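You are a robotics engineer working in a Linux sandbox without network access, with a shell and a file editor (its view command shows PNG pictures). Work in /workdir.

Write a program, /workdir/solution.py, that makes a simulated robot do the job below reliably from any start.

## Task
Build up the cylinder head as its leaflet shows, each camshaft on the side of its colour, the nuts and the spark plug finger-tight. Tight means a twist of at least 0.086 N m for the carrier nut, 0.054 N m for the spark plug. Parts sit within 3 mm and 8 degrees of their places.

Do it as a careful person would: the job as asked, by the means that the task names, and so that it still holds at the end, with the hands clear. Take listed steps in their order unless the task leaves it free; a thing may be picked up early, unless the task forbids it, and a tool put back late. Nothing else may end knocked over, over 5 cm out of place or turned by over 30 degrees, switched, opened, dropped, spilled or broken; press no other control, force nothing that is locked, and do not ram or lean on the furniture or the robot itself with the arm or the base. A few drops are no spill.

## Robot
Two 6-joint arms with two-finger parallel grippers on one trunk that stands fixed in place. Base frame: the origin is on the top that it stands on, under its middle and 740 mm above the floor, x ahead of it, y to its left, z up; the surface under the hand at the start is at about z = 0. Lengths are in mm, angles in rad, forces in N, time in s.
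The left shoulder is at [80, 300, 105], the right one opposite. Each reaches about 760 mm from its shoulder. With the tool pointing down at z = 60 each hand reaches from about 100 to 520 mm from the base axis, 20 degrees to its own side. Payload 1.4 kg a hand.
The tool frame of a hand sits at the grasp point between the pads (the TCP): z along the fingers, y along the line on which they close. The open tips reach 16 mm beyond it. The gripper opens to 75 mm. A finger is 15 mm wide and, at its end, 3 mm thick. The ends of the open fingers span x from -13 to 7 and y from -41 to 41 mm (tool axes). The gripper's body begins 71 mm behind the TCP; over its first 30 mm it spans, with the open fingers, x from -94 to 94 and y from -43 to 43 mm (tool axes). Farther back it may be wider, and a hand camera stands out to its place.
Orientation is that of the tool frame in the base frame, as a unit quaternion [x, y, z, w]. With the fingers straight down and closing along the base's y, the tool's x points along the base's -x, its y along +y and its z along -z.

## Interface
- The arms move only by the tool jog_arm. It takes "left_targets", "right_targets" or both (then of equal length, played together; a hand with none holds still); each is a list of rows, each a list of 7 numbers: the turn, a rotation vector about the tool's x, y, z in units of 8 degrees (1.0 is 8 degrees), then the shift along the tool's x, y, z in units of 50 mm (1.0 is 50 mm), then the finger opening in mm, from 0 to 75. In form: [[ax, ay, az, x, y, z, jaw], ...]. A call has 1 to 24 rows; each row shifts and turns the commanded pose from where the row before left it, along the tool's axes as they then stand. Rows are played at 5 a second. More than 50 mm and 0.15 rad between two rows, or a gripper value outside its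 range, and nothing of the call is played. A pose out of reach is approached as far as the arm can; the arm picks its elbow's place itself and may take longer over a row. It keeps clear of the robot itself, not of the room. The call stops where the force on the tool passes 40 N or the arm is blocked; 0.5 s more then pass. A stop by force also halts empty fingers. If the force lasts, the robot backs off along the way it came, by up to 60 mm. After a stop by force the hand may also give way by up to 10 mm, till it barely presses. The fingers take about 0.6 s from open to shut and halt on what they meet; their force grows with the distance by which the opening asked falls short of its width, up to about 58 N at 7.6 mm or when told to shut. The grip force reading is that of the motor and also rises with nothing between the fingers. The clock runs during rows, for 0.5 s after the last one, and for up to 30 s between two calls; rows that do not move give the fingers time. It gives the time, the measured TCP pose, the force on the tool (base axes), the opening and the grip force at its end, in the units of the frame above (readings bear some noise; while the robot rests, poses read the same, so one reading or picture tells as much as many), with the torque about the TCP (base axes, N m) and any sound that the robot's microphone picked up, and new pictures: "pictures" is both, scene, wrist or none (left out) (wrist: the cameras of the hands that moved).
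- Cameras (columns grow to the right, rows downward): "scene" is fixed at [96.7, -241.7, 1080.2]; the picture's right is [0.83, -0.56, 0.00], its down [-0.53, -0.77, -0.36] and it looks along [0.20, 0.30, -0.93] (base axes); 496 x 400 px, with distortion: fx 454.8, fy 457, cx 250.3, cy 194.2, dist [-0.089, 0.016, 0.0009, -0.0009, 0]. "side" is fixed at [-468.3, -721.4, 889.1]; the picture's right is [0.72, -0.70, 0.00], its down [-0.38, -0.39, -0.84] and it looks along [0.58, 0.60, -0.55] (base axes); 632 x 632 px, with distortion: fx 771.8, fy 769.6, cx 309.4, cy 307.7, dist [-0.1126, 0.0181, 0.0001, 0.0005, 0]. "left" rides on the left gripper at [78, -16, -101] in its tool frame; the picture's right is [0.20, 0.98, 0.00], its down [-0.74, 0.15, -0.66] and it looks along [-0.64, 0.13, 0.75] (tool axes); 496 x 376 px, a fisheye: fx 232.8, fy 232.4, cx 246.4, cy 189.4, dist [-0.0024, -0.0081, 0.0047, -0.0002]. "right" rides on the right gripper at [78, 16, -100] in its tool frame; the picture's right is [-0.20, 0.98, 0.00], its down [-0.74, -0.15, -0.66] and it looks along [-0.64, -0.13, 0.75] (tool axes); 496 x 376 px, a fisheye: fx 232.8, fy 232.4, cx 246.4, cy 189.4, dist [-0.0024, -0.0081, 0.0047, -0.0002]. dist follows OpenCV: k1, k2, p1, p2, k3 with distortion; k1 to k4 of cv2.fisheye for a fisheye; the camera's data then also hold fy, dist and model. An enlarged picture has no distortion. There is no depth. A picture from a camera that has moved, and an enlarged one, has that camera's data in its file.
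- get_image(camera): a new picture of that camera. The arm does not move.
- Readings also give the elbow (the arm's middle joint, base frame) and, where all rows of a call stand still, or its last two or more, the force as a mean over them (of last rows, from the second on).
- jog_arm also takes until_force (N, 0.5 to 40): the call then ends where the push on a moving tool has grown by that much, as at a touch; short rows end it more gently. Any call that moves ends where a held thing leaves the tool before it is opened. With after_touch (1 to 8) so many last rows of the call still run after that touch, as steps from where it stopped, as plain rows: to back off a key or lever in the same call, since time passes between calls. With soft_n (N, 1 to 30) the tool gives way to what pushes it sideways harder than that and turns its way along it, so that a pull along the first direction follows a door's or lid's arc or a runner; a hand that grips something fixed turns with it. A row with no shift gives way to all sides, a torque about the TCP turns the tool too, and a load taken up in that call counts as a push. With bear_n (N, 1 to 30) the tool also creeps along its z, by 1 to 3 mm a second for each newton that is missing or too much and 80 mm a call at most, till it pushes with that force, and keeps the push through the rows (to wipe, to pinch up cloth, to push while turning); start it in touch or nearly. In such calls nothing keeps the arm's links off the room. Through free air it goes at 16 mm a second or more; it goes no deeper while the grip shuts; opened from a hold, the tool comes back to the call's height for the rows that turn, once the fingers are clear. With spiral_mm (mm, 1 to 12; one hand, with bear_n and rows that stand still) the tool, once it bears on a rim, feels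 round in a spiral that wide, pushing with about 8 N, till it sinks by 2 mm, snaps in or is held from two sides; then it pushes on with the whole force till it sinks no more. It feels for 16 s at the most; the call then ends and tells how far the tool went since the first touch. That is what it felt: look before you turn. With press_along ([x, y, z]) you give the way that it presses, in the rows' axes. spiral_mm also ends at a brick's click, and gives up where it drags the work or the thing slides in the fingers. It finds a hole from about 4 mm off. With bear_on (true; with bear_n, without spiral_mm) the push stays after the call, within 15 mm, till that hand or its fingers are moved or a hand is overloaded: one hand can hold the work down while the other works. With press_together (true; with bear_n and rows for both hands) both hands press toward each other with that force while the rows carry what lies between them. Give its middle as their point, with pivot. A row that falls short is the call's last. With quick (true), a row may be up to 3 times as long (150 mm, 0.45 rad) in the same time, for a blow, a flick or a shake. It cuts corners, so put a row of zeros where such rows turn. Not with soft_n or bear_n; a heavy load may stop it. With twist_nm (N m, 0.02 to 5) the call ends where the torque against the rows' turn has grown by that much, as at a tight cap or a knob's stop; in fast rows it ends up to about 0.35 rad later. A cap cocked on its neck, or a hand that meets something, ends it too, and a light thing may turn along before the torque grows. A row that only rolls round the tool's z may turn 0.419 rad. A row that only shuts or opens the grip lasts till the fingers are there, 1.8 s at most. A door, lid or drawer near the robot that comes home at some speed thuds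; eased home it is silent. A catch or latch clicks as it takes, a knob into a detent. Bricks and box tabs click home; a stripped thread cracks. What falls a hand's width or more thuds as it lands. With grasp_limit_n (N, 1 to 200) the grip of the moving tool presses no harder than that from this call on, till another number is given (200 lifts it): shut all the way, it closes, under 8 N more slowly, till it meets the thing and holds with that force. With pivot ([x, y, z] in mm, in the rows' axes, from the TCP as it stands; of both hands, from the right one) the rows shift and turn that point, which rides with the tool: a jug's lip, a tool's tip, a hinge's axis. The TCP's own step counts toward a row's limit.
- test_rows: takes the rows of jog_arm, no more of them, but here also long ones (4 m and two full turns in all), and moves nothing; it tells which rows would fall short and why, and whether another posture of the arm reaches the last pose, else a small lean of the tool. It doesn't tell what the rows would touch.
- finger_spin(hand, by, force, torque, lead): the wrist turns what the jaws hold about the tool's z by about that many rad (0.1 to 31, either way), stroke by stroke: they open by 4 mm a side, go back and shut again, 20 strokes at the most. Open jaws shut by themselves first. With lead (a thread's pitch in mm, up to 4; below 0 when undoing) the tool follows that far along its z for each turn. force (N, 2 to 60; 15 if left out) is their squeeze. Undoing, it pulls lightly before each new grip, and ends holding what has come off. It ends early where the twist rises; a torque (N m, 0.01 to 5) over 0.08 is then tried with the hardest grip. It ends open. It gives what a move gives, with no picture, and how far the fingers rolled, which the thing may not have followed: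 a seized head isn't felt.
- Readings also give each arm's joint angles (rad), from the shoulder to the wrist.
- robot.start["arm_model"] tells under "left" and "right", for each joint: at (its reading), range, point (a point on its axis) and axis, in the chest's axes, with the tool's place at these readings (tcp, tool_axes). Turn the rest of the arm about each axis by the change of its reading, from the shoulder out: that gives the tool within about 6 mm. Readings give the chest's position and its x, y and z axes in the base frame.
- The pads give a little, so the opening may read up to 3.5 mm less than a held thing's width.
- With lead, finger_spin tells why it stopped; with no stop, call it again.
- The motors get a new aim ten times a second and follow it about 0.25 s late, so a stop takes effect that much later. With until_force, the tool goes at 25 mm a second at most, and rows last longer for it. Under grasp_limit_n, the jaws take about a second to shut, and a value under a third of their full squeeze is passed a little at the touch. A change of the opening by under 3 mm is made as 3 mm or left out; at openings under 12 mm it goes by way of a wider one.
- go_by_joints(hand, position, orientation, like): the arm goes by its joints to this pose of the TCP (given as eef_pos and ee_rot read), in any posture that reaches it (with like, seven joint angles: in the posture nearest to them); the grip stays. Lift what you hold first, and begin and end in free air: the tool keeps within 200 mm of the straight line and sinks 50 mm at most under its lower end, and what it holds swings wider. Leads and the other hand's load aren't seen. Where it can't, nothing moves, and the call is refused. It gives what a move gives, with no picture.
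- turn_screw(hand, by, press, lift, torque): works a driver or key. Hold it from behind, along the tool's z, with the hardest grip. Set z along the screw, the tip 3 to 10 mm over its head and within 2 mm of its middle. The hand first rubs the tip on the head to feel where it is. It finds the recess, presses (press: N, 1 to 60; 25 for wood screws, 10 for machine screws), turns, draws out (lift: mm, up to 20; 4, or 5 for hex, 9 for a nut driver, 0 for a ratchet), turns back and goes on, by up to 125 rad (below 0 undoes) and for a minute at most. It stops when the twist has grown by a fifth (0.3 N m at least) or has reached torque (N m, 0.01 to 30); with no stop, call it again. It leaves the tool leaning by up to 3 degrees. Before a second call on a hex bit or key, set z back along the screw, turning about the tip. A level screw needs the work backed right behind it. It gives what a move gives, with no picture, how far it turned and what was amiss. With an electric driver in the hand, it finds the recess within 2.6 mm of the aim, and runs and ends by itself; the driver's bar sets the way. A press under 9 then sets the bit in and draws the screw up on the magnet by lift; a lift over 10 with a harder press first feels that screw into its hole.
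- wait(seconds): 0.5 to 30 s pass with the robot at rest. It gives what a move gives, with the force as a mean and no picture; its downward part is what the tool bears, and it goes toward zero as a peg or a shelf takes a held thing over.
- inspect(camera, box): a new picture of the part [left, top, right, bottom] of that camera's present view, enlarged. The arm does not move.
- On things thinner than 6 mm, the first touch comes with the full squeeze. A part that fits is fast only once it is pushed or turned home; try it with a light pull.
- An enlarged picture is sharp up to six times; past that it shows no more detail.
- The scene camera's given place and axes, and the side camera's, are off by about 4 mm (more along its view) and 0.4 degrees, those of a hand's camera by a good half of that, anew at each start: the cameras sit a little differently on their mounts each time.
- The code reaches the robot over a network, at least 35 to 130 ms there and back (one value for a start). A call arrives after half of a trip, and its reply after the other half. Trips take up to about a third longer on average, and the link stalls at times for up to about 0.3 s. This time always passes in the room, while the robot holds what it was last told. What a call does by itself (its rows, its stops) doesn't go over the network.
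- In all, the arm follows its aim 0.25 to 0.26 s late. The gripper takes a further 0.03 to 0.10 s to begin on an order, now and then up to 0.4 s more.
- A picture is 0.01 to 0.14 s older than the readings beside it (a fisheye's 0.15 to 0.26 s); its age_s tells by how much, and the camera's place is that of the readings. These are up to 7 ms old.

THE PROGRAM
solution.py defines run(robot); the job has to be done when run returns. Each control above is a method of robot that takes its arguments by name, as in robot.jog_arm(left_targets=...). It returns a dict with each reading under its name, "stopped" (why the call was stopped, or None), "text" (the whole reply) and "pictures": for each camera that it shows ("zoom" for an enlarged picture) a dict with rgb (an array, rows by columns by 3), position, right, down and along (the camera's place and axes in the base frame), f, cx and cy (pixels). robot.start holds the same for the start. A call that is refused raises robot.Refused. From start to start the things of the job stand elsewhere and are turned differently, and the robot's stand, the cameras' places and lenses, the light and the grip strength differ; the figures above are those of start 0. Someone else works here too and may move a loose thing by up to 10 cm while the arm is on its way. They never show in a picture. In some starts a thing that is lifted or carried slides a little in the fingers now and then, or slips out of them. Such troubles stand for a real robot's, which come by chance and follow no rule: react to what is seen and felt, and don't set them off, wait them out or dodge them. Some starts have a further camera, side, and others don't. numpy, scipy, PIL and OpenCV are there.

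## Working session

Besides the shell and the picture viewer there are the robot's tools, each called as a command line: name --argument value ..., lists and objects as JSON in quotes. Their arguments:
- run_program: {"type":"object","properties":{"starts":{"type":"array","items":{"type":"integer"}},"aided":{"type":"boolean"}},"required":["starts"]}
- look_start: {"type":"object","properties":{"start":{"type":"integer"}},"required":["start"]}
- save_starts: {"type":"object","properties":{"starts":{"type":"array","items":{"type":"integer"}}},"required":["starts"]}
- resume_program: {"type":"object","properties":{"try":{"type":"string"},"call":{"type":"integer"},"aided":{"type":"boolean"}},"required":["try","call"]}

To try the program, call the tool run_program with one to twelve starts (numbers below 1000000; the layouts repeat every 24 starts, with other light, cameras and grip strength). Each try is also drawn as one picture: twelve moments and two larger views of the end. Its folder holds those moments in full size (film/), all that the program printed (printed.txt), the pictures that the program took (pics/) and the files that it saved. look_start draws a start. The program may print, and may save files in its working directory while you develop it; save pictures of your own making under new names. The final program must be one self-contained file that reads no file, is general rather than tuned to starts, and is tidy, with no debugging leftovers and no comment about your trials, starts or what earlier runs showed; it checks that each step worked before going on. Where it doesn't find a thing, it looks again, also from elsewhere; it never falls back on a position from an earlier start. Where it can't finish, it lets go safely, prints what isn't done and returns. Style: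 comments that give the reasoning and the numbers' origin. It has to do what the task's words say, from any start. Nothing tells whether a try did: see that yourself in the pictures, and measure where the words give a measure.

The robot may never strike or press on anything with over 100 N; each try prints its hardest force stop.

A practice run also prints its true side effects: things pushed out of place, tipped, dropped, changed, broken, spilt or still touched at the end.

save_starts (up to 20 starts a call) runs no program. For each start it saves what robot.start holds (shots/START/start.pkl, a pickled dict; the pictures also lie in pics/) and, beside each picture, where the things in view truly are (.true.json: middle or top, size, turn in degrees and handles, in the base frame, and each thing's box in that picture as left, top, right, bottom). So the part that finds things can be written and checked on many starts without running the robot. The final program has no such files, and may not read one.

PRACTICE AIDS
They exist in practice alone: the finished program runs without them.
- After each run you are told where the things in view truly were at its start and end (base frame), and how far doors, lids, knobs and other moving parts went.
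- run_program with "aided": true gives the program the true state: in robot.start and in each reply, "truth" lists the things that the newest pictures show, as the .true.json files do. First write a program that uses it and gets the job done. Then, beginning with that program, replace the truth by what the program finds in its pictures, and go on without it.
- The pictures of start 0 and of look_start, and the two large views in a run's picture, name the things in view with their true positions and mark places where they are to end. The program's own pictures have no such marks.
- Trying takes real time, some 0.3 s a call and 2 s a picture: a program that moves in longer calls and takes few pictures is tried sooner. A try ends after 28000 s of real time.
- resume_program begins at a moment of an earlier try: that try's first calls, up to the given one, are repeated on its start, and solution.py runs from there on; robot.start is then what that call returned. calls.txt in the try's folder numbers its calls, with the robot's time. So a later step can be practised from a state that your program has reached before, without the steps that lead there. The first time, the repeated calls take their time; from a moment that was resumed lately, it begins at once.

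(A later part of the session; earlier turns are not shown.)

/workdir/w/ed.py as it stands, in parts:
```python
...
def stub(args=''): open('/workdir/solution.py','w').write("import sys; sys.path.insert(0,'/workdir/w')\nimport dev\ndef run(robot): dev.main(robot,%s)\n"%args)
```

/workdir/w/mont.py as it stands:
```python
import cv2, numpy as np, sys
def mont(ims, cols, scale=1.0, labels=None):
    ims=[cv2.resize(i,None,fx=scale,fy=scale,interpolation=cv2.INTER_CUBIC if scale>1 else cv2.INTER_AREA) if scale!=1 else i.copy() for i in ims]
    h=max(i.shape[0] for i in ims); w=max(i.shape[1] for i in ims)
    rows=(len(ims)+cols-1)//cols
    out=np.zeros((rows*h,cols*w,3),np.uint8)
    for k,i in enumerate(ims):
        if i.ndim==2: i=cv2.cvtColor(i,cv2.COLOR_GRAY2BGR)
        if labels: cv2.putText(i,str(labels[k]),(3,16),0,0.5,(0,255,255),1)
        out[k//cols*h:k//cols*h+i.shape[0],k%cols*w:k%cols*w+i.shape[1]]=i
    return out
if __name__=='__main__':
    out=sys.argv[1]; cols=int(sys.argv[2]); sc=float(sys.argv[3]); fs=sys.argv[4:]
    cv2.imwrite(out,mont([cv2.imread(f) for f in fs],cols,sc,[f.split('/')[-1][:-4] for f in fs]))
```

```bash
cd /workdir/w; ./E <<'EOF'
stub()
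EOF
```

```text
(no output)
```

run_program --starts '[0,8,9,4]'

```text
start 0: the program ran to its end; ended at 811 s after 452 calls; force stops 0; side effects: ch inlet is still touched; picture: runs/028_start0/film.png
truly, at the start (base frame, mm): blue inlet camshaft middle [490.0, 107.0, 18.0], turned -109.0 degrees; red exhaust camshaft middle [371.0, 313.0, 34.0], turned -95.0 degrees; bucket tappet middle [577.0, 384.0, 11.0], turned 123.0 degrees; bucket tappet middle [173.0, 110.0, 11.0], turned 6.0 degrees; bucket tappet middle [214.0, 401.0, 11.0], turned 178.0 degrees; bucket tappet middle [278.0, 384.0, 11.0], turned -106.0 degrees; dowel pin middle [321.0, -3.0, 12.0], turned -107.0 degrees; cam carrier middle [637.0, -156.0, 9.0], turned -88.0 degrees; dowel pin middle [255.0, -98.0, 12.0], turned -17.0 degrees; cam carrier middle [162.0, -38.0, 9.0], turned -27.0 degrees; carrier nut middle [162.0, -196.0, 6.0], turned -83.0 degrees; carrier nut middle [248.0, 128.0, 6.0], turned -142.0 degrees; carrier nut middle [407.0, -32.0, 6.0], turned -116.0 degrees; carrier nut middle [202.0, 233.0, 6.0], turned 136.0 degrees; spark plug middle [498.0, -82.0, 48.0], turned -101.0 degrees; double sliding gear middle [370.0, -330.0, 29.0], turned -90.0 degrees
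truly, at the end (base frame, mm): blue inlet camshaft middle [318.0, 328.0, 27.0], turned -99.0 degrees; red exhaust camshaft middle [371.0, 313.0, 34.0], turned -95.0 degrees; bucket tappet middle [327.0, 149.0, 73.0], turned 33.0 degrees; bucket tappet middle [403.0, 111.0, 73.0], turned 22.0 degrees; bucket tappet middle [327.0, 110.0, 73.0], turned -153.0 degrees; bucket tappet middle [403.0, 149.0, 73.0], turned 149.0 degrees; dowel pin middle [365.0, 78.0, 99.0], turned -106.0 degrees; cam carrier middle [637.0, -156.0, 9.0], turned -88.0 degrees; dowel pin middle [365.0, 182.0, 99.0], turned 43.0 degrees; cam carrier middle [162.0, -38.0, 9.0], turned -27.0 degrees; carrier nut middle [162.0, -196.0, 6.0], turned -83.0 degrees; carrier nut middle [248.0, 128.0, 6.0], turned -142.0 degrees; carrier nut middle [407.0, -32.0, 6.0], turned -116.0 degrees; carrier nut middle [202.0, 233.0, 6.0], turned 136.0 degrees; spark plug middle [365.0, 130.0, 99.0], turned -29.0 degrees; camshaft rest middle [412.0, 302.0, 16.0], turned -95.0 degrees
END FAIL the camshaft could not be fitted 7 calls 452 real 415 cpu 91

start 8: the program ran to its end; ended at 3440 s after 2458 calls; force stops 0; side effects: none; picture: runs/028_start8/film.png
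truly, at the start (base frame, mm): blue inlet camshaft middle [408.0, 583.0, 34.0], turned -91.0 degrees; red exhaust camshaft middle [142.0, 580.0, 18.0], turned -123.0 degrees; bucket tappet middle [129.0, 415.0, 11.0], turned -154.0 degrees; bucket tappet middle [532.0, 572.0, 11.0], turned 158.0 degrees; bucket tappet middle [486.0, 642.0, 11.0], turned 162.0 degrees; bucket tappet middle [248.0, 385.0, 11.0], turned 170.0 degrees; dowel pin middle [267.0, 134.0, 12.0], turned 27.0 degrees; cam carrier middle [384.0, 229.0, 9.0], turned 112.0 degrees; dowel pin middle [414.0, 477.0, 12.0], turned 97.0 degrees; cam carrier middle [161.0, 182.0, 9.0], turned 156.0 degrees; carrier nut middle [568.0, 97.0, 6.0], turned 92.0 degrees; carrier nut middle [536.0, 148.0, 6.0], turned -67.0 degrees; carrier nut middle [423.0, 139.0, 6.0], turned 51.0 degrees; carrier nut middle [243.0, 283.0, 6.0], turned -54.0 degrees; spark plug middle [487.0, 142.0, 48.0], turned -90.0 degrees; gearbox mainshaft middle [365.0, -200.0, 104.0], turned -90.0 degrees
truly, at the end (base frame, mm): blue inlet camshaft middle [408.0, 583.0, 34.0], turned -91.0 degrees; red exhaust camshaft middle [142.0, 580.0, 18.0], turned -123.0 degrees; bucket tappet middle [327.0, 361.0, 73.0], turned 176.0 degrees; bucket tappet middle [403.0, 398.0, 73.0], turned -142.0 degrees; bucket tappet middle [327.0, 399.0, 73.0], turned -167.0 degrees; bucket tappet middle [403.0, 361.0, 73.0], turned 154.0 degrees; dowel pin middle [267.0, 134.0, 12.0], turned 27.0 degrees; cam carrier middle [384.0, 229.0, 9.0], turned 112.0 degrees; dowel pin middle [414.0, 477.0, 12.0], turned 97.0 degrees; cam carrier middle [161.0, 182.0, 9.0], turned 156.0 degrees; carrier nut middle [568.0, 97.0, 6.0], turned 92.0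 degrees; carrier nut middle [536.0, 148.0, 6.0], turned -67.0 degrees; carrier nut middle [423.0, 139.0, 6.0], turned 51.0 degrees; carrier nut middle [243.0, 283.0, 6.0], turned -54.0 degrees; spark plug middle [342.0, 384.0, 97.0], turned -103.0 degrees; pin stand middle [487.0, 180.0, 12.0], turned -90.0 degrees
END FAIL the spark plug could not be fitted 4 calls 2458 real 1457 cpu 217

start 9: the program ran to its end; ended at 1267 s after 841 calls; force stops 0; side effects: none; picture: runs/028_start9/film.png
truly, at the start (base frame, mm): blue inlet camshaft middle [452.0, 285.0, 34.0], turned -90.0 degrees; red exhaust camshaft middle [368.0, 285.0, 34.0], turned -90.0 degrees; bucket tappet middle [313.0, 243.0, 11.0], turned -104.0 degrees; bucket tappet middle [536.0, 183.0, 11.0], turned 98.0 degrees; bucket tappet middle [128.0, 242.0, 11.0], turned 97.0 degrees; bucket tappet middle [515.0, 336.0, 11.0], turned 86.0 degrees; dowel pin middle [236.0, 129.0, 12.0], turned -93.0 degrees; cam carrier middle [318.0, -116.0, 9.0], turned 133.0 degrees; dowel pin middle [515.0, 24.0, 12.0], turned 154.0 degrees; cam carrier middle [267.0, 226.0, 9.0], turned 176.0 degrees; carrier nut middle [269.0, -24.0, 6.0], turned 0.0 degrees; carrier nut middle [522.0, -8.0, 6.0], turned 1.0 degrees; carrier nut middle [157.0, 78.0, 6.0], turned 109.0 degrees; carrier nut middle [547.0, -192.0, 6.0], turned 139.0 degrees; spark plug middle [426.0, -123.0, 48.0], turned -101.0 degrees; large golden gear middle [377.0, -285.0, 19.0], turned -90.0 degrees
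truly, at the end (base frame, mm): blue inlet camshaft middle [403.0, 89.0, 98.0], turned -90.0 degrees; red exhaust camshaft middle [328.0, 89.0, 98.0], turned -90.0 degrees; bucket tappet middle [403.0, 99.0, 73.0], turned 166.0 degrees; bucket tappet middle [403.0, 61.0, 73.0], turned 38.0 degrees; bucket tappet middle [327.0, 62.0, 73.0], turned 157.0 degrees; bucket tappet middle [327.0, 99.0, 73.0], turned 71.0 degrees; dowel pin middle [365.0, 132.0, 99.0], turned -4.0 degrees; cam carrier middle [318.0, -116.0, 9.0], turned 133.0 degrees; dowel pin middle [365.0, 28.0, 99.0], turned 154.0 degrees; cam carrier middle [267.0, 226.0, 9.0], turned 176.0 degrees; carrier nut middle [269.0, -24.0, 6.0], turned 0.0 degrees; carrier nut middle [522.0, -8.0, 6.0], turned 1.0 degrees; carrier nut middle [157.0, 78.0, 6.0], turned 109.0 degrees; carrier nut middle [547.0, -192.0, 6.0], turned 139.0 degrees; spark plug middle [365.0, 80.0, 99.0], turned -31.0 degrees; camshaft rest middle [410.0, 277.0, 16.0], turned -90.0 degrees
END FAIL elf.fetch(part, seat)
    ~~~~~~~~~~^^^^^^^^^^^^
  File "/workdir/w/sol.py", line 2046, in fetch
    station = Plan(self.world, self.arms, part, seat).taking()
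  File "/workdir/w/sol.py", line 1710, in taking
    if site.stations(arm, grasp)]
       ~~~~~~~~~~~~~^^^^^^^^^^^^
  File "/workdir/w/sol.py", line 1617, in stations
    rated = [self.rate(arm, grasp, place) for _, place in self.places]
             ~~~~~~~~~^^^^^^^^^^^^^^^^^^^
  File "/workdir/w/sol.py", line 1610, in rate
    marks = apply(place, self.kind.shape.corners[::len(self.kind.shape.corners) // 11])
                         ~~~~~~~~~~~~~~~~~~~~~~~^^^^^^^^^^^^^^^^^^^^^^^^^^^^^^^^^^^^^^
ValueError: slice step cannot be zero
 9 calls 841 real 589 cpu 76

start 4: the program ran to its end; ended at 1291 s after 827 calls; force stops 0; side effects: none; picture: runs/028_start4/film.png
truly, at the start (base frame, mm): blue inlet camshaft middle [510.0, 280.0, 34.0], turned -90.0 degrees; red exhaust camshaft middle [189.0, 2.0, 18.0], turned -176.0 degrees; bucket tappet middle [239.0, 286.0, 11.0], turned -106.0 degrees; bucket tappet middle [122.0, 140.0, 11.0], turned -95.0 degrees; bucket tappet middle [241.0, 195.0, 11.0], turned 108.0 degrees; bucket tappet middle [162.0, 277.0, 11.0], turned -129.0 degrees; dowel pin middle [372.0, -184.0, 12.0], turned 7.0 degrees; cam carrier middle [291.0, -101.0, 9.0], turned -125.0 degrees; dowel pin middle [520.0, 157.0, 12.0], turned -54.0 degrees; cam carrier middle [500.0, 18.0, 9.0], turned -18.0 degrees; carrier nut middle [537.0, -213.0, 6.0], turned 51.0 degrees; carrier nut middle [532.0, -126.0, 6.0], turned 19.0 degrees; carrier nut middle [345.0, 194.0, 6.0], turned -3.0 degrees; carrier nut middle [188.0, -115.0, 6.0], turned 138.0 degrees; spark plug middle [459.0, -168.0, 48.0], turned -94.0 degrees; large golden gear middle [377.0, -285.0, 19.0], turned -90.0 degrees
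truly, at the end (base frame, mm): blue inlet camshaft middle [403.0, 91.0, 102.0], turned -90.0 degrees; red exhaust camshaft middle [327.0, 88.0, 98.0], turned -90.0 degrees; bucket tappet middle [403.0, 99.0, 73.0], turned 149.0 degrees; bucket tappet middle [327.0, 61.0, 73.0], turned -35.0 degrees; bucket tappet middle [403.0, 61.0, 73.0], turned 48.0 degrees; bucket tappet middle [327.0, 99.0, 73.0], turned 96.0 degrees; dowel pin middle [365.0, 132.0, 99.0], turned 52.0 degrees; cam carrier middle [291.0, -101.0, 9.0], turned -125.0 degrees; dowel pin middle [365.0, 28.0, 99.0], turned -54.0 degrees; cam carrier middle [500.0, 18.0, 9.0], turned -18.0 degrees; carrier nut middle [537.0, -213.0, 6.0], turned 51.0 degrees; carrier nut middle [532.0, -126.0, 6.0], turned 19.0 degrees; carrier nut middle [345.0, 194.0, 6.0], turned -3.0 degrees; carrier nut middle [188.0, -115.0, 6.0], turned 138.0 degrees; spark plug middle [365.0, 80.0, 99.0], turned -15.0 degrees; camshaft rest middle [468.0, 272.0, 16.0], turned -90.0 degrees
END FAIL the camshaft could not be fitted 8 calls 827 real 636 cpu 126
```

```bash
cd /workdir/runs; awk '/STEP 4/{p=1} p' 028_start0/log.txt | grep -v "    z" | cut -c1-150 | awk '/turn/{n++; if(n%6!=1) next} {print}' | head -110
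```

```text
173 STEP 4 spark plug
173  fetch spark plug [496. -76. 47.] left grasp 4 4.57 6.89
176    part 0.68 [5.1 -4.44 0.78] [-0.07 -0. 0. ]
180    part 0.79 [-0.26 1.42 -0.09] [0.02 -0.01 -0. ]
187    grasp [0.07 -0.18 0.75] gap 9.40 57.50
189    held 0.85 0.33 9.40 [-0.2 0.35 -1.76 0.15 -1.02 -0.12]
189  deliver seat 1.54 120.00 -0.00
193    head 0.85 588 [-0.23 0.52 -0.95]
194    held 0.76 0.77 9.40 [-0.35 0.08 0.63 -0.12 0.38 0.11]
198    head 0.81 370 [-0.29 -0.85 0.06]
198    aim [0.52 0.88 0.43] [0.13 -0.24 -0.4 ]
206    head 0.83 367 [-0.21 0.51 -0.27]
206    aim [0.05 -0.29 0.74] [-0.02 -0.1 -0.53]
214    head 0.80 510 [1.04 1.2 1.32]
215    part 0.76 [1.31 1.2 0.47] [0.52 -0.32 -0. ]
215   confirm spark plug [0.17 -0.3 5.02] 0.66
215  tighten left grasp 2 2.30 120.00
219    head 0.85 677 [-0.89 -1.29 -0.16]
224     turn 0 5.02 120.00 [-1.57 -4.77 3.4 ] M 0.06 gap 9.40
238    head 0.80 522 [0.51 0.73 -0.36]
239    part 0.70 [-0.7 -0.31 0.71] [0.23 -0.25 0. ]
239   confirm spark plug [-0.05 0.36 3.83] 0.34
246     turn 6 3.16 120.00 [-1.26 -3.11 0.75] M 0.08 gap 9.40
255    head 0.80 524 [0.31 0.72 0.02]
256    part 0.70 [-0.12 0.15 -0.29] [0.1 1.2 -0. ]
256   confirm spark plug [-0.79 -0.17 1.87] 1.20
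266     turn 12 0.87 15.00 [0.75 0.55 1.2 ] M 0.06 gap 9.40
272     turn 12 0.87 105.00 [-0.42 -0.3 0.67] M 0.04 gap 9.40
280     turn 13 0.54 75.00 [0.13 -0.36 0.26] M 0.10 gap 9.40
286    head 0.83 500 [-0.19 -0.36 -0.01]
287    part 0.69 [-0.97 -0.9 1.32] [-0.53 -1.57 0. ]
287   confirm spark plug [1.08 0.13 0.56] 1.66
290     turn 14 0.56 45.00 [0.2 -0.8 -0.47] M 0.07 gap 9.40
298     turn 15 0.23 15.00 [0.81 0.32 1.28] M 0.06 gap 9.20
304     turn 15 0.23 105.00 [-0.52 -1.02 1.09] M 0.07 gap 9.20
312     turn 16 0.00 75.00 [-0.11 -0.61 0.41] M 0.08 gap 9.40
321     turn 17 0.00 45.00 [3.44 -1.27 0.37] M 0.24 gap 9.40
329    head 0.81 497 [-0.06 -0.28 0.17]
330    part 0.74 [-1.65 -1.14 0.94] [0.55 -1.01 0. ]
330   confirm spark plug [0.29 0.74 -0.58] 1.15
331 SNAP clock 620 real 296 cpu 43
331 STEP 5 dowel
331  fetch dowel [320. 2. 12.] left grasp 1 1.22 3.62
334    part 0.92 [0.92 -2.66 0.69] [-0.13 -0.03 -0. ]
336    part 0.89 [-0.18 0.3 0.29] [0.01 -0.02 -0. ]
340    grasp [0.28 -0.37 -0.16] gap 8.60 58.20
342    held 0.92 0.84 8.60 [-0. 0.24 -0.24 -0.06 -0.31 0.02]
342  deliver seat 2.35 0.00 0.05
345    head 0.86 649 [-0.34 0.29 -0.69]
346    held 0.95 0.95 8.60 [-0.18 0.06 0.26 0.01 0.2 0.01]
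355    head 0.84 227 [-0.27 -0.32 -0.08]
355    aim [-0.06 0.33 -0.06] [0.08 -0.43 -0.97]
363    head 0.87 264 [0.36 0.5 -0.08]
364    part 0.87 [0.33 0.68 -0.18] [-0.11 0.02 0. ]
364   confirm dowel [0.13 0.12 0.02] 0.19
364 SNAP clock 665 real 318 cpu 46
364 STEP 6 dowel
364  fetch dowel [255. -93. 12.] left grasp 1 1.46 3.44
367    part 0.87 [0.93 -4.06 2.3 ] [-0.19 -0.03 -0. ]
370    part 0.87 [-0.03 0.28 0.38] [-0.08 -0.09 -0. ]
373    grasp [-0.72 -0.47 0.05] gap 8.40 58.30
375    held 0.92 0.59 8.40 [0.02 0.34 -0.41 0.03 -0.25 -0.01]
375  deliver seat 2.14 0.00 0.02
378    head 0.82 633 [-0.1 -0.39 0.35]
379    held 0.89 0.89 8.40 [0.05 -0.02 -0.03 0. -0.11 -0. ]
388    head 0.82 296 [0.48 0.38 -0.56]
388    aim [-0.42 -0.1 0.54] [-0.05 -0.42 -0.09]
396    head 0.82 376 [0.07 0.72 0.23]
397    part 0.89 [-0.15 0.76 0.13] [0.12 -0.29 -0. ]
397   confirm dowel [0.03 0.37 0.17] 0.46
397 SNAP clock 713 real 340 cpu 49
397 STEP 7 camshaft
397  fetch camshaft [489. 113. 16.] left grasp 171 3.34 14.78
400    rolls [(-2, 0.53), (171, 0.46), (149, 0.43), (-149, 0.43), (129, 0.42)]
400    part 0.53 [-0.71 -1.57 1.4 ] [0.84 -2.25 -0.5 ]
402    part 0.53 [0.71 1.24 0.51] [0.58 1.41 -0.03]
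411    grasp [0.45 -0.04 1. ] gap 27.30 58.50
413    held 0.63 0.50 27.30 [0.81 0.17 -0.34 -0.86 0.3 -0.35]
414  deliver [302. 326. 17.] 0.81 0.00 -0.70
418    held 0.53 0.54 27.30 [0.23 0.39 -0.01 -2.14 0.28 0.09]
426  fetch camshaft [302. 334. 18.] left grasp 181 0.94 3.62
430    rolls [(29, 0.17), (122, 0.16), (8, 0.18), (139, 0.15), (96, 0.16)]
430    part 0.18 [15.03 -8.06 0.9 ] [-0.74 9.13 3.67]
430 TROUBLE the camshaft is not where it was
434  look left [322. 334. 11.] 56.57
434  found camshaft blue [328. 333. 18.] 0.42 0.97
434  fetch camshaft [328. 333. 18.] left grasp 182 4.04 6.59
437    rolls [(80, 0.6), (172, 0.48), (155, 0.47), (105, 0.49), (60, 0.52)]
437    part 0.60 [-2.86 -3.61 -3.49] [2.54 79.31 -2.6 ]
437  fetch camshaft [325. 329. 14.] left grasp 85 4.31 28.36
440    rolls [(81, 0.58), (81, 0.58), (159, 0.52), (150, 0.52), (108, 0.5)]
440    part 0.58 [2.34 1.3 0.6 ] [-0.08 1.37 0.09]
443    part 0.57 [-0.57 -0.55 0.8 ] [0.19 -0.12 0.2 ]
450    grasp [0.54 0.39 0.25] gap 34.00 58.40
452    held 0.59 0.34 34.00 [-0.68 0.27 -0.25 -0.12 -0.36 -0.58]
452  deliver seat 22.78 0.00 96.02
452 TROUBLE the left arm has no clear way
452  deliver seat 22.78 0.00 96.02
452 TROUBLE the left arm has no clear way
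452  deliver seat 22.78 0.00 96.02
452 TROUBLE the left arm has no clear way
452  deliver seat 22.78 0.00 96.02
452 TROUBLE the left arm has no clear way
452  deliver seat 22.78 0.00 96.02
452 TROUBLE the left arm has no clear way
452  deliver seat 22.78 0.00 96.02
452 TROUBLE the left arm has no clear way
452  deliver seat 22.78 0.00 96.02
452 TROUBLE the left arm has no clear way
452  deliver seat 22.78 0.00 96.02
```

```bash
cd /workdir/runs; awk '/STEP 4/{p=1} p' 028_start0/log.txt | grep "turn 1[5-9]" | cut -c1-100 | tail -22; echo; awk '/STEP 4/{p=1} p' 028_start8/log.txt | grep -v "turn [1-9]" | cut -c1-150 | head -90
```

```text
300     turn 15 0.23 45.00 [0.61 -0.72 1.45] M 0.05 gap 9.20
301     turn 15 0.23 60.00 [0.5 -0.93 1.6 ] M 0.06 gap 9.20
302     turn 15 0.23 75.00 [0.32 -0.87 1.4 ] M 0.06 gap 9.20
303     turn 15 0.23 90.00 [0.29 -1.08 1.1 ] M 0.07 gap 9.20
304     turn 15 0.23 105.00 [-0.52 -1.02 1.09] M 0.07 gap 9.20
305     turn 15 0.23 120.00 [-1.04 -1.47 0.83] M 0.04 gap 9.20
308     turn 16 0.00 15.00 [0.26 -0.01 0.84] M 0.11 gap 9.40
309     turn 16 0.00 30.00 [0.08 -0.66 0.79] M 0.14 gap 9.40
310     turn 16 0.00 45.00 [-0.11 -0.72 0.64] M 0.07 gap 9.40
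311     turn 16 0.00 60.00 [-0.07 -0.6 0.66] M 0.11 gap 9.40
312     turn 16 0.00 75.00 [-0.11 -0.61 0.41] M 0.08 gap 9.40
313     turn 16 0.00 90.00 [-0.65 -0.86 0.47] M 0.06 gap 9.40
314     turn 16 0.00 105.00 [-0.66 -0.65 0.06] M 0.12 gap 9.40
315     turn 16 0.00 120.00 [-0.88 -0.54 0.24] M 0.14 gap 9.40
319     turn 17 0.00 15.00 [2.13 0.35 0.17] M 0.28 gap 9.40
320     turn 17 0.00 30.00 [3.09 -0.02 0.27] M 0.21 gap 9.20
321     turn 17 0.00 45.00 [3.44 -1.27 0.37] M 0.24 gap 9.40
322     turn 17 0.00 60.00 [2.86 -2.22 0.22] M 0.25 gap 9.40
323     turn 17 0.00 75.00 [2.31 -2.96 0. ] M 0.24 gap 9.40
324     turn 17 0.00 90.00 [1.2 -4.02 0.18] M 0.34 gap 9.20
325     turn 17 0.00 105.00 [0.19 -4.36 -0.18] M 0.25 gap 9.40
326     turn 17 0.00 120.00 [-0.9 -3.79 -0.27] M 0.32 gap 9.20

214 STEP 4 spark plug
214  fetch spark plug [483. 141. 47.] left grasp 1 2.64 3.73
218    part 0.71 [2.5 -0.46 2.04] [-0.08 0.03 -0. ]
220    part 0.81 [-0.35 0.38 -0.1 ] [0. -0.06 -0. ]
226    grasp [-0.85 -0.1 -0.01] gap 9.50 52.20
228    held 0.56 0.23 9.40 [1.99 -0.39 2.12 -0.07 0.36 0.02]
228  deliver seat 1.10 120.00 -0.01
232    head 0.85 692 [-0.15 -0.23 0.42]
233    held 0.73 0.61 9.40 [0.7 0.04 1.38 -0.27 -1.35 0.07]
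239    head 0.80 400 [-0.2 -0.02 -0.73]
239    aim [0.24 -0.09 0.25] [-0.23 -0.05 -0.54]
240     z 3.80 [0.05 -0.62 4.34] [1.9, -0.5, 0.4]
241     z 0.30 [-0.24 -3.59 2.89] [1.5, 0.9, 2.5]
242     z -3.20 [0.26 -3.66 2.42] [1.9, 0.7, 7.0]
243     z -6.70 [0.45 -3.9 2.59] [3.1, 0.3, 9.4]
244     z -10.20 [0.69 -3.4 2.26] [1.8, -0.1, 11.1]
245 TROUBLE the spark plug did not go in
245  deliver seat 1.10 120.00 -0.01
246    head 0.83 666 [-0.14 -0.22 0.32]
247    held 0.65 0.40 9.40 [-0.28 -0.2 -2.06 0.1 -1.15 -0.02]
259    head 0.78 428 [0.03 0.82 -0.27]
259    aim [0.71 4.1 2.15] [0.74 -0.9 -2.64]
270    head 0.78 435 [0.77 -0.51 0.58]
270    aim [1.54 -9.68 -3.51] [-2.59 -0.1 2.7 ]
281    head 0.79 396 [-0.11 -0.63 0.32]
281    aim [-4.77 4.65 -3.46] [1.21 1.69 0.54]
292    head 0.77 433 [-1.33 0.6 0.22]
292    aim [-4.34 3.45 -3.43] [-0.11 1.32 -0.05]
293     z 3.80 [6.03 4.68 9.97] [-0.4, -1.4, 14.5]
294     z 0.30 [5.71 5.86 9.99] [0.8, -0.4, 18.7]
295     z -3.20 [6.14 6.09 9.8 ] [0.6, 1.0, 20.6]
296 TROUBLE the spark plug did not go in
296  deliver seat 1.10 120.00 -0.01
297    head 0.85 706 [1.24 -0.35 -0.16]
298    held 0.57 0.14 9.40 [1.86 0.28 1.31 -0.03 4.12 -0.01]
310    head 0.79 420 [0.63 -0.2 -0.8 ]
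310    aim [-0.32 -0.39 4.14] [0.58 0.29 -0.38]
321    head 0.82 446 [-0.94 0.64 0.4 ]
321    aim [10.21 0.9 -1.07] [0.93 -1.14 1.8 ]
332    head 0.81 403 [0.25 -0.23 -0.59]
332    aim [-1.13 -0.6 3.48] [0.31 0.57 -0.31]
343    head 0.79 413 [-0.04 -0.6 0. ]
343    aim [-0.54 -0.44 3.78] [0.34 -0.01 1.06]
344     z 3.80 [1.44 -1.36 3.6 ] [3.6, 0.8, 0.9]
345     z 0.30 [1.06 -0.22 3. ] [1.6, -1.2, 6.6]
346     z -3.20 [1.36 -0.11 2.56] [2.5, -0.6, 11.1]
347     z -6.70 [1.34 -0.01 2.57] [2.2, -1.0, 11.8]
348     z -10.20 [1.87 -0.17 2.46] [1.1, -1.9, 13.8]
349 TROUBLE the spark plug did not go in
349  deliver seat 1.08 120.00 -0.01
350    head 0.82 704 [-0.18 1.08 0.54]
351    held 0.61 0.33 9.40 [0.4 -0.12 -0.32 -0.1 1.21 0.02]
363    head 0.81 406 [0.24 -0.18 -0.07]
363    aim [-0.23 -0.23 0.19] [-0.14 -0.11 1.03]
364     z 3.80 [0.92 1.46 4.66] [2.8, 1.5, 1.2]
365     z 0.30 [0.76 1.19 3.32] [1.3, -0.6, 5.6]
366     z -3.20 [0.76 1. 3.28] [0.2, 0.7, 8.6]
367     z -6.70 [1.22 1.03 3.34] [2.2, 0.5, 11.6]
368     z -10.20 [1.04 1.95 3.04] [1.3, -0.2, 13.9]
369 TROUBLE the spark plug did not go in
369  deliver seat 1.08 120.00 -0.01
370    head 0.83 660 [0.29 -0.21 -0.05]
371    held 0.60 0.53 9.40 [0.09 -0.06 -0.46 -0.03 1.53 -0. ]
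382    head 0.81 412 [-0.12 -0.43 0.42]
382    aim [0.35 0.37 -0.58] [0.59 -0.31 -1.45]
384    head 0.79 409 [-0.2 0.02 -0.14]
384    aim [0.47 -0.1 -0.52] [0.6 -0.31 -1.56]
385     z 3.80 [1.12 0.03 4.49] [3.2, 1.0, 2.6]
386     z 0.30 [0.81 0.75 4.23] [0.6, -0.1, 1.4]
387     z -3.20 [1.25 0.79 3.38] [-1.7, -1.1, 7.9]
388     z -6.70 [1.4 1.05 3.38] [0.8, -1.8, 12.0]
389     z -10.20 [1.35 1.19 3.27] [1.2, -0.8, 13.7]
390 TROUBLE the spark plug did not go in
390  deliver seat 1.08 120.00 -0.01
391    head 0.84 662 [-0.09 0.24 -0.46]
392    held 0.61 0.49 9.40 [0.24 -0.09 -0.16 -0.09 1.03 0.01]
404    head 0.79 416 [-0.14 -0.08 -0.52]
404    aim [-0.35 0.57 2.63] [0.14 0.29 3.03]
415    head 0.78 425 [-0.49 -0.01 0.2 ]
415    aim [0.31 0.03 0.81] [0.11 1.05 1.45]
416     z 3.80 [-0.15 -0.57 3.64] [-3.3, -1.3, -3.0]
417     z 0.30 [0.23 -1.06 3.69] [-0.9, -0.6, 2.1]
418     z -3.20 [0.59 -0.49 2.93] [0.5, -0.7, 8.4]
419     z -6.70 [0.45 -0.59 3.16] [1.5, -0.2, 10.9]
420     z -10.20 [0.85 -0.45 2.76] [1.0, -0.8, 12.4]
421 TROUBLE the spark plug did not go in
421  deliver seat 1.08 120.00 -0.01
422    head 0.83 681 [0.61 0.37 0.79]
423    held 0.62 0.43 9.40 [0.5 -0.17 -0.44 -0.06 1.01 0.02]
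435    head 0.83 401 [-0.2 0.16 -0.59]
```

```bash
cd /workdir/runs; awk '/STEP 7/{p=1} p' 028_start9/log.txt | grep -v "    z" | cut -c1-150 | head -40; echo;  awk '/STEP 7/{p=1} p' 028_start4/log.txt | grep -v "    z"| cut -c1-150 | uniq | head -100
```

```text
459 STEP 7 camshaft
459  fetch camshaft [437. 277. 34.] left grasp 182 2.13 4.68
463    rolls [(0, 0.71), (163, 0.59), (168, 0.6), (-162, 0.59), (-159, 0.57)]
463    part 0.71 [-0.39 -0.59 -1.02] [0.29 0.06 -0.33]
465    part 0.76 [0.18 -1.21 -0.82] [-0.16 -0.2 0.17]
470    grasp [0.12 0.96 -0.37] gap 27.30 58.10
472    held 0.59 0.43 27.30 [-1.31 0.16 0.28 1.44 -0.48 -0.82]
472  deliver seat 2.14 0.00 0.08
475    head 0.90 342 [0.52 0.71 -0.29]
476    held 0.62 0.61 27.30 [-0.11 0.36 0.57 -0.41 0.04 -0.12]
488    head 0.89 197 [-0.23 -0.49 -0.01]
488    aim [0.21 0.07 0.37] [-0.17 -0.44 0.14]
496 TROUBLE the camshaft did not go in
496  deliver seat 2.14 0.00 0.08
497    head 0.88 342 [0.21 -0.02 0.29]
498    held 0.43 0.33 27.30 [0.68 -0.16 -0.25 2.47 1.8 -0.13]
510    head 0.88 203 [-0.08 -0.12 -0.22]
510    aim [-0.37 -1.29 0.11] [-0.89 0.27 -0.04]
521    head 0.87 199 [0.3 0.44 -0.12]
521    aim [0.16 -0.57 0.43] [-0.76 0.29 0.02]
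530    head 0.86 202 [0.25 0.42 -0.2 ]
530    aim [-0.5 -0.25 0.21] [-0.69 0.49 -0.15]
534    head 0.88 213 [-0.69 -1.05 0.35]
534    aim [0.5 1. -0.2] [-0.26 0.27 -0.13]
542 TROUBLE the camshaft did not go in
542  deliver seat 2.14 0.00 0.08
543    head 0.89 340 [0.16 0.59 0.6 ]
544    held 0.40 0.34 27.30 [-0.04 0.16 0.12 1.44 0.94 -0.03]
556    head 0.87 200 [0.1 -0.34 -0.45]
556    aim [-0.79 -0.41 -0.39] [0.15 -0.31 -0.17]
561    head 0.89 211 [-1.11 -0.82 0.07]
561    aim [0.88 0.78 0.38] [0.52 -0.66 0.06]
572    head 0.32 184 [0.53 0.04 -0.47]
573    head 0.82 359 [1.94 1.55 0.32]
573    aim [-0.32 0.17 -0.63] [0.32 -0.45 0.25]
583    head 0.88 349 [-1.12 -0.82 -0.3 ]
584    part 0.65 [-0.79 0.95 -0.84] [0.78 11.6 -0.11]
584   confirm camshaft [0.49 -1.81 -0.82] 10.82
584  fetch camshaft [389. 80. 97.] left grasp 170 2.64 14.69
587    head 0.88 521 [0.2 0.52 0.33]

477 STEP 7 camshaft
477  fetch camshaft [505. 284. 34.] left grasp 181 3.01 5.55
480    rolls [(0, 0.57), (136, 0.46), (168, 0.46), (-146, 0.47), (-166, 0.45)]
480    part 0.57 [-1.52 -3.19 -4. ] [-0.02 -0.31 0.17]
483    part 0.52 [0.27 -1.32 0.4 ] [0.14 2.46 -0.46]
489    grasp [1.37 -0.27 -0.33] gap 27.50 51.90
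491    held 0.55 0.30 27.50 [-0.86 0.42 -0.47 -1.8 0.15 1.23]
491  deliver seat 2.52 0.00 -0.03
494    head 0.83 413 [1.47 0.24 0.13]
495    held 0.51 0.51 27.50 [0.08 -0.03 -0.26 0.68 0. 0.01]
504    head 0.77 276 [-0.29 0.73 -0.53]
504    aim [0.61 -0.61 0.94] [-0.14 -0.19 0.06]
507    head 0.79 255 [0.32 0.01 -0.06]
507    aim [-0.21 0.26 -0.57] [-0. 0.08 0.11]
517    head 0.79 342 [-0.35 -0.4 0.49]
518    part 0.51 [-0.54 0.01 -0.68] [1.43 -2. -0.11]
518   confirm camshaft [0.58 -0.36 0.53] 3.09
518 SNAP clock 863 real 408 cpu 58
518 STEP 8 camshaft
519  fetch camshaft [184. 6. 14.] left grasp 168 1.33 2.99
523    rolls [(125, 0.57), (-165, 0.45), (-149, 0.49), (177, 0.49), (173, 0.5)]
523    part 0.57 [-0.28 -3.97 4.75] [-1.18 124.7 -1.58]
548  fetch camshaft [183. 2. 19.] left grasp 72 2.38 25.31
551    rolls [(126, 0.56), (-145, 0.5), (-133, 0.48), (-166, 0.45), (178, 0.48)]
551    part 0.56 [-0.68 3.79 0.43] [0.21 1.76 0.35]
553    part 0.51 [-0.63 -0.2 0.58] [-0.04 -1.18 -0.11]
560    grasp [0.53 0.44 -0.8 ] gap 33.00 52.10
562    held 0.51 0.37 33.00 [0.13 0.35 -0.73 0.39 0.61 0.02]
562  deliver seat 21.76 0.00 95.97
566    head 0.79 332 [-0.76 -0.14 -1.1 ]
567    held 0.48 0.47 33.00 [-0.11 -0.21 0.03 0.02 -0.32 0.26]
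579    head 0.78 246 [0.79 0.79 0.07]
579    aim [0.69 -1.69 1.74] [0.47 -0.74 0.09]
586    head 0.77 221 [-0.01 0.06 0.17]
586    aim [-0.14 0.1 -0.23] [0.78 -0.48 0.17]
594    head 0.84 297 [-0.76 -0.7 -0.11]
595    part 0.51 [-1.28 1.11 -1.83] [0.26 16.09 0.3 ]
595   confirm camshaft [0.13 0.5 -0.21] 111.95
595  fetch camshaft [322. 92. 98.] left grasp 61 2.32 27.35
598    head 0.82 396 [-0.25 0.27 0.02]
599    rolls [(109, 0.5), (-143, 0.48), (-167, 0.46), (114, 0.52), (-149, 0.47)]
599    part 0.52 [1. -2. -2.7] [0.21 2.16 -0.76]
603    part 0.49 [-0.73 -1.21 0.31] [0.91 0.92 -0.09]
611    grasp [0.98 -0.06 -1.4 ] gap 32.10 51.70
613    held 0.48 0.27 32.10 [-0.04 0.5 -1.79 -1.12 0.54 -0.44]
613  deliver seat 23.70 0.00 107.97
614    head 0.79 288 [0.2 0.16 -0.18]
615    held 0.49 0.50 32.10 [0.81 -0.07 -0.88 -0.1 0.53 -0.05]
627    head 0.74 176 [-0.3 0.16 -0.39]
627    aim [1.61 -1.72 2.75] [-0.21 0.39 0.1 ]
638    head 0.77 171 [-0.28 -0.16 0.25]
638    aim [-0.01 0.15 -0.45] [0.07 0.73 0. ]
646 TROUBLE the camshaft did not go in
646  deliver seat 23.82 0.00 107.97
647    head 0.75 267 [-0.01 -0.07 -0.45]
648    held 0.40 0.33 31.90 [0.14 -0.44 0.42 0.64 0.94 0.87]
660    head 0.68 184 [0.25 0.05 -0.25]
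660    aim [0.12 -0.23 0.65] [0. -0.4 0.32]
668 TROUBLE the camshaft did not go in
668  deliver seat 23.82 0.00 107.97
669    head 0.75 268 [0.06 -0.55 0.99]
670    held 0.40 0.33 31.90 [0.12 -0.39 0.46 0.69 0.82 0.88]
678    head 0.72 179 [-0.4 0.36 -0.36]
678    aim [0.51 -0.58 0.22] [-0.04 -0.36 0.04]
682    head 0.73 183 [0.33 0.1 -0.22]
682    aim [-0.19 -0.31 0.32] [0.03 -0.37 0.16]
691 TROUBLE the camshaft did not go in
691  deliver seat 23.82 0.00 107.97
692    head 0.77 261 [0. -0.33 0.67]
693    held 0.36 0.33 31.70 [0.5 -0.27 -0.12 1.69 1.15 -0.06]
694    held 0.38 0.32 31.70 [0.2 -0.47 0.27 0.73 1.1 0.8 ]
697    head 0.74 194 [0.54 0.56 0.12]
697    aim [-0.43 -0.74 -0.4 ] [-0.62 -0.27 0.02]
699    head 0.73 183 [-0.13 0.57 -0.41]
699    aim [-0. -0.29 0.08] [-0.45 -0.34 0.11]
707 TROUBLE the camshaft did not go in
707  deliver seat 23.82 0.00 107.97
708    head 0.73 266 [-0.14 -0.54 0.12]
709    held 0.36 0.32 31.70 [0.19 -0.15 0.11 0.63 0.98 0.32]
710    held 0.38 0.33 31.70 [0.16 -0.43 0.24 1.14 1.15 0.74]
715    head 0.73 178 [0.02 0.09 0.12]
715    aim [-0.04 -0.23 0.48] [-0.28 -0.24 0.16]
723 TROUBLE the camshaft did not go in
724  deliver [308. 304. 17.] 0.54 0.00 114.99
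728    held 0.43 0.27 31.70 [0.47 -0.24 -0.58 2.65 2.02 -0.23]
742  fetch camshaft [301. 304. 18.] left grasp 85 0.79 21.78
745    rolls [(127, 0.57), (167, 0.49), (151, 0.47), (-159, 0.5), (113, 0.49)]
745    part 0.57 [-1.15 1.71 -4.46] [0.77 11.88 0.91]
747  fetch camshaft [299. 306. 14.] left grasp 61 0.61 25.64
750    rolls [(126, 0.51), (175, 0.48), (-140, 0.45), (175, 0.47), (-152, 0.44)]
750    part 0.51 [1.93 0.23 0.21] [0.74 -0.99 -0.09]
752    part 0.49 [0.44 -0.2 0.22] [-0.38 -0.98 0.37]
757    grasp [0.27 -0.21 0.79] gap 31.90 52.00
759    held 0.54 0.33 31.90 [0.52 0.22 -1.35 0.37 0.28 -0.55]
759  deliver seat 25.01 0.00 107.97
763    head 0.80 282 [-0.41 0.16 -0.92]
764    held 0.49 0.43 31.90 [-1.03 0.1 0.95 1.39 -1.39 0.19]
773    head 0.72 164 [0. 0.65 -0.33]
773    aim [-0.13 -0.4 0.53] [0.31 -0.24 -0.13]
781 TROUBLE the camshaft did not go in
```

```bash
cd /workdir/runs; awk '$1>=488 && $1<=660' 028_start9/log.txt | grep -v "head" | cut -c1-110 | head -64; echo;  awk '$1>=586 && $1<=668' 028_start4/log.txt | grep "   z"| cut -c1-110; echo; awk '$1>=206 && $1<=214' 028_start0/log.txt | grep "   z"| cut -c1-110; for s in 9 4; do awk '/STEP 4/{p=1} /STEP 5/{p=0} p' 028_start$s/log.txt | grep "   z\|held\|confirm"| cut -c1-110; done
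```

```text
488    aim [0.21 0.07 0.37] [-0.17 -0.44 0.14]
489     z 12.00 [0.77 0.33 10.5 ] [5.3, -2.8, -1.1]
490     z 8.50 [0.04 -0.93 6.87] [5.8, -2.6, -1.6]
491     z 5.00 [0.41 -0.77 4.18] [2.2, -1.5, -3.8]
492     z 1.50 [0.8 -0.29 4.49] [4.7, -2.2, -0.5]
493     z -2.00 [-0.5 -2.02 3.76] [-0.2, 0.7, 1.9]
494     z -5.50 [0.08 -0.97 3.17] [1.2, -0.8, 4.4]
495     z -9.00 [0.02 -1.69 3.35] [0.3, -0.9, 5.5]
496 TROUBLE the camshaft did not go in
496  deliver seat 2.14 0.00 0.08
498    held 0.43 0.33 27.30 [0.68 -0.16 -0.25 2.47 1.8 -0.13]
510    aim [-0.37 -1.29 0.11] [-0.89 0.27 -0.04]
521    aim [0.16 -0.57 0.43] [-0.76 0.29 0.02]
530    aim [-0.5 -0.25 0.21] [-0.69 0.49 -0.15]
534    aim [0.5 1. -0.2] [-0.26 0.27 -0.13]
535     z 12.00 [-0.15 -0.3 13.7 ] [1.5, -1.2, -2.0]
536     z 8.50 [-0.17 -0.24 9.22] [-1.2, 0.3, -4.3]
537     z 5.00 [-0.34 0.23 5.99] [5.0, -2.5, -2.7]
538     z 1.50 [0.5 0.09 3.8 ] [2.3, -0.5, 0.0]
539     z -2.00 [-0.1 -0.8 3.57] [2.2, -0.7, 2.2]
540     z -5.50 [-0.06 -0.64 3.48] [3.4, -0.7, 4.6]
541     z -9.00 [-0.33 -1.23 3.63] [2.9, -0.2, 6.2]
542 TROUBLE the camshaft did not go in
542  deliver seat 2.14 0.00 0.08
544    held 0.40 0.34 27.30 [-0.04 0.16 0.12 1.44 0.94 -0.03]
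556    aim [-0.79 -0.41 -0.39] [0.15 -0.31 -0.17]
561    aim [0.88 0.78 0.38] [0.52 -0.66 0.06]
573    aim [-0.32 0.17 -0.63] [0.32 -0.45 0.25]
574     z 12.00 [0.88 -2.74 11.65] [6.6, -1.7, -1.4]
575     z 8.50 [0.53 -1.62 8.53] [3.5, -1.8, -3.4]
576     z 5.00 [0.47 -1.39 5.85] [4.8, -2.7, -2.2]
577     z 1.50 [1.57 -2.33 4.45] [3.8, -2.4, -2.1]
578     z -2.00 [1.8 -2.94 4.3 ] [5.3, -2.5, 0.4]
579     z -5.50 [1.53 -3.09 3.72] [2.7, -1.1, -0.2]
580     z -9.00 [1.2 -2.08 0.14] [2.4, -0.8, 5.1]
584    part 0.65 [-0.79 0.95 -0.84] [0.78 11.6 -0.11]
584   confirm camshaft [0.49 -1.81 -0.82] 10.82
584  fetch camshaft [389. 80. 97.] left grasp 170 2.64 14.69
588    rolls [(12, 0.69), (-150, 0.56), (-165, 0.58), (-175, 0.57), (169, 0.56)]
588    part 0.69 [0.02 0.29 0.14] [0.1 0.71 0.03]
592    part 0.74 [0.07 -2.36 -0.95] [-0.61 0.14 -0.19]
594 TROUBLE the fingers landed on something by the camshaft
595  fetch camshaft [389. 78. 96.] left grasp 170 2.64 14.69
599    rolls [(12, 0.74), (-168, 0.61), (-173, 0.53), (158, 0.53), (172, 0.51)]
599    part 0.74 [0.11 0.02 -0.82] [0.01 0.07 0.06]
603    part 0.72 [-0.23 -0.71 0.55] [-0.1 -0.18 -0.22]
606    grasp [0.17 -0.18 0.34] gap 27.70 58.20
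608    held 0.64 0.34 27.70 [-0.11 0.43 -0.99 -0.59 0.25 -0.11]
608  deliver seat 11.72 0.00 12.08
610    held 0.67 0.66 27.70 [0.02 -0.03 0.04 -0.03 0.04 0. ]
617    aim [0.18 0.09 1.1 ] [-0.61 0.14 0. ]
618     z 12.00 [-1.96 2.89 8.33] [3.2, -1.3, -3.6]
619     z 8.50 [-0.6 2.06 7.89] [-1.9, 1.4, -4.4]
620     z 5.00 [-0.04 1.49 4.4 ] [0.8, -0.7, -1.6]
621     z 1.50 [0.45 1.27 3.82] [3.6, -1.6, 4.0]
622     z -2.00 [0.59 0.6 2.49] [2.2, -0.6, 4.2]
623     z -5.50 [0.63 0.59 2.6 ] [4.9, -0.9, 6.0]
624     z -9.00 [0.62 0.97 2.68] [3.1, -1.3, 8.2]
625 TROUBLE the camshaft did not go in
625  deliver seat 11.72 0.00 12.08
627    held 0.37 0.28 27.70 [0.79 -0.21 -1.75 -0.52 0.57 -0.37]
628    held 0.68 0.32 27.70 [0.57 -0.12 -1.26 -1.38 3.11 0.75]
632    aim [-0.13 -0.82 0.21] [0.04 -0.36 0.13]
634    aim [0.13 -0.14 -0.19] [0.27 -0.47 0.16]

587     z 12.00 [0.38 -0.34 14.67] [-0.4, 0.6, -3.3]
588     z 8.50 [0.58 0.12 11.92] [0.7, -0.4, -2.6]
589     z 5.00 [0.92 -1.39 7.62] [0.9, -2.0, -1.7]
590     z 1.50 [0.87 -1.43 3.26] [0.9, -0.3, -2.5]
591     z -2.00 [1.45 -0.61 1.66] [0.9, -2.7, -1.0]
639     z 12.00 [-1.26 0.31 9.89] [-0.7, -0.6, -2.4]
640     z 8.50 [0.78 -0.24 9.07] [0.0, 0.1, -3.1]
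641     z 5.00 [-0.28 1.82 6.45] [0.7, -1.4, -1.5]
642     z 1.50 [1.04 1.65 3.64] [1.7, -2.4, 1.0]
643     z -2.00 [0.08 0.35 2.91] [1.3, -1.8, 2.7]
644     z -5.50 [0.6 0.61 2.87] [1.5, -1.2, 5.4]
645     z -9.00 [-0. -0.01 2.87] [0.8, 0.1, 6.5]
661     z 12.00 [0.67 0.6 11.26] [2.0, -1.7, -3.6]
662     z 8.50 [1.42 1.42 8.36] [0.9, -0.1, -3.3]
663     z 5.00 [-0.09 -0.17 4.57] [1.8, -2.8, -3.2]
664     z 1.50 [0.04 -0.59 1.94] [1.2, -0.7, 0.8]
665     z -2.00 [0.18 -0.46 1.8 ] [1.3, -2.4, 3.6]
666     z -5.50 [0.27 -0.54 1.83] [0.4, -0.3, 4.4]
667     z -9.00 [-0.07 -0.94 2.07] [-0.7, 0.2, 6.3]

207     z 3.80 [0.37 1.05 4.2 ] [2.7, -4.3, 1.7]
208     z 0.30 [1.41 0.88 -0.33] [-0.4, 1.3, -0.6]
209     z -3.20 [2.15 2.02 -1.24] [-1.4, -1.7, 4.5]
210     z -6.70 [1.82 1.63 -0.88] [-0.4, -3.5, 8.3]
234    held 0.91 0.33 9.40 [0.8 -0.01 -1.96 0.37 -1.83 -0.22]
239    held 0.87 0.85 9.40 [0.05 0.07 -0.06 -0.06 0.02 0.04]
268     z 3.80 [0. -0.16 1.28] [4.5, -3.3, 1.5]
269     z 0.30 [-1.46 -1.09 -0.02] [3.2, -1.5, 0.7]
270     z -3.20 [-1.34 -1.58 -0.29] [0.4, -1.2, 4.3]
271     z -6.70 [-0.92 -0.87 -0.51] [2.5, -2.7, 8.4]
276   confirm spark plug [0.27 -1.25 5.07] 1.70
305   confirm spark plug [0.27 0.59 4.03] 1.22
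324   confirm spark plug [-0.23 0.24 2.17] 0.33
350   confirm spark plug [0.66 -0.03 0.61] 1.23
390   confirm spark plug [-0.14 0.14 -0.55] 0.25
215    held 0.72 0.20 9.50 [-0.14 0.54 -1.72 0.19 -0.06 -0.16]
220    held 0.65 0.60 9.50 [0.5 -0.21 -0.92 -0.06 0.05 0.05]
253     z 3.80 [2.19 2.22 2.7 ] [-0.8, -0.1, 0.0]
254     z 0.30 [2.46 1.72 1.22] [0.4, -0.3, 1.9]
255     z -3.20 [2.36 1.12 -2.21] [2.3, -1.1, 3.6]
256     z -6.70 [2.4 1.03 -2.04] [1.2, -1.8, 6.0]
261   confirm spark plug [0.13 0.15 4.59] 0.27
298   confirm spark plug [0.3 0.46 4.03] 0.78
317   confirm spark plug [-0.54 -0.21 2. ] 0.94
350   confirm spark plug [-1.14 -0.57 0.15] 2.05
394   confirm spark plug [-0.37 0.18 -0.64] 0.52
```

```bash
cd /workdir/runs; python ../w/mont.py /tmp/m.jpg 3 0.8 028_start8/dbg/0220_part.jpg 028_start8/dbg/0228_held.jpg 028_start8/dbg/0233_held.jpg 028_start8/dbg/0247_held.jpg 028_start8/dbg/0382_head.jpg 028_start0/dbg/0189_held.jpg; tail -12 028_start8/log.txt | cut -c1-150
```

```text
2428  look left [304. 93. 11.] 0.00
2432  look left [549. 540. 11.] 0.00
2435  look left [404. 179. 11.] 0.00
2438  look left [529. 379. 11.] 0.00
2441  look left [383. 559. 11.] 0.00
2444  look left [592. 637. 11.] 0.00
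2447  look left [117. 598. 11.] 0.00
2451  look left [601. 151. 11.] 0.00
2454  look left [204. 198. 11.] 0.00
2457  look left [406. 92. 11.] 0.00
2457 TROUBLE no spark plug is to be found
2458 END FAIL the spark plug could not be fitted
```

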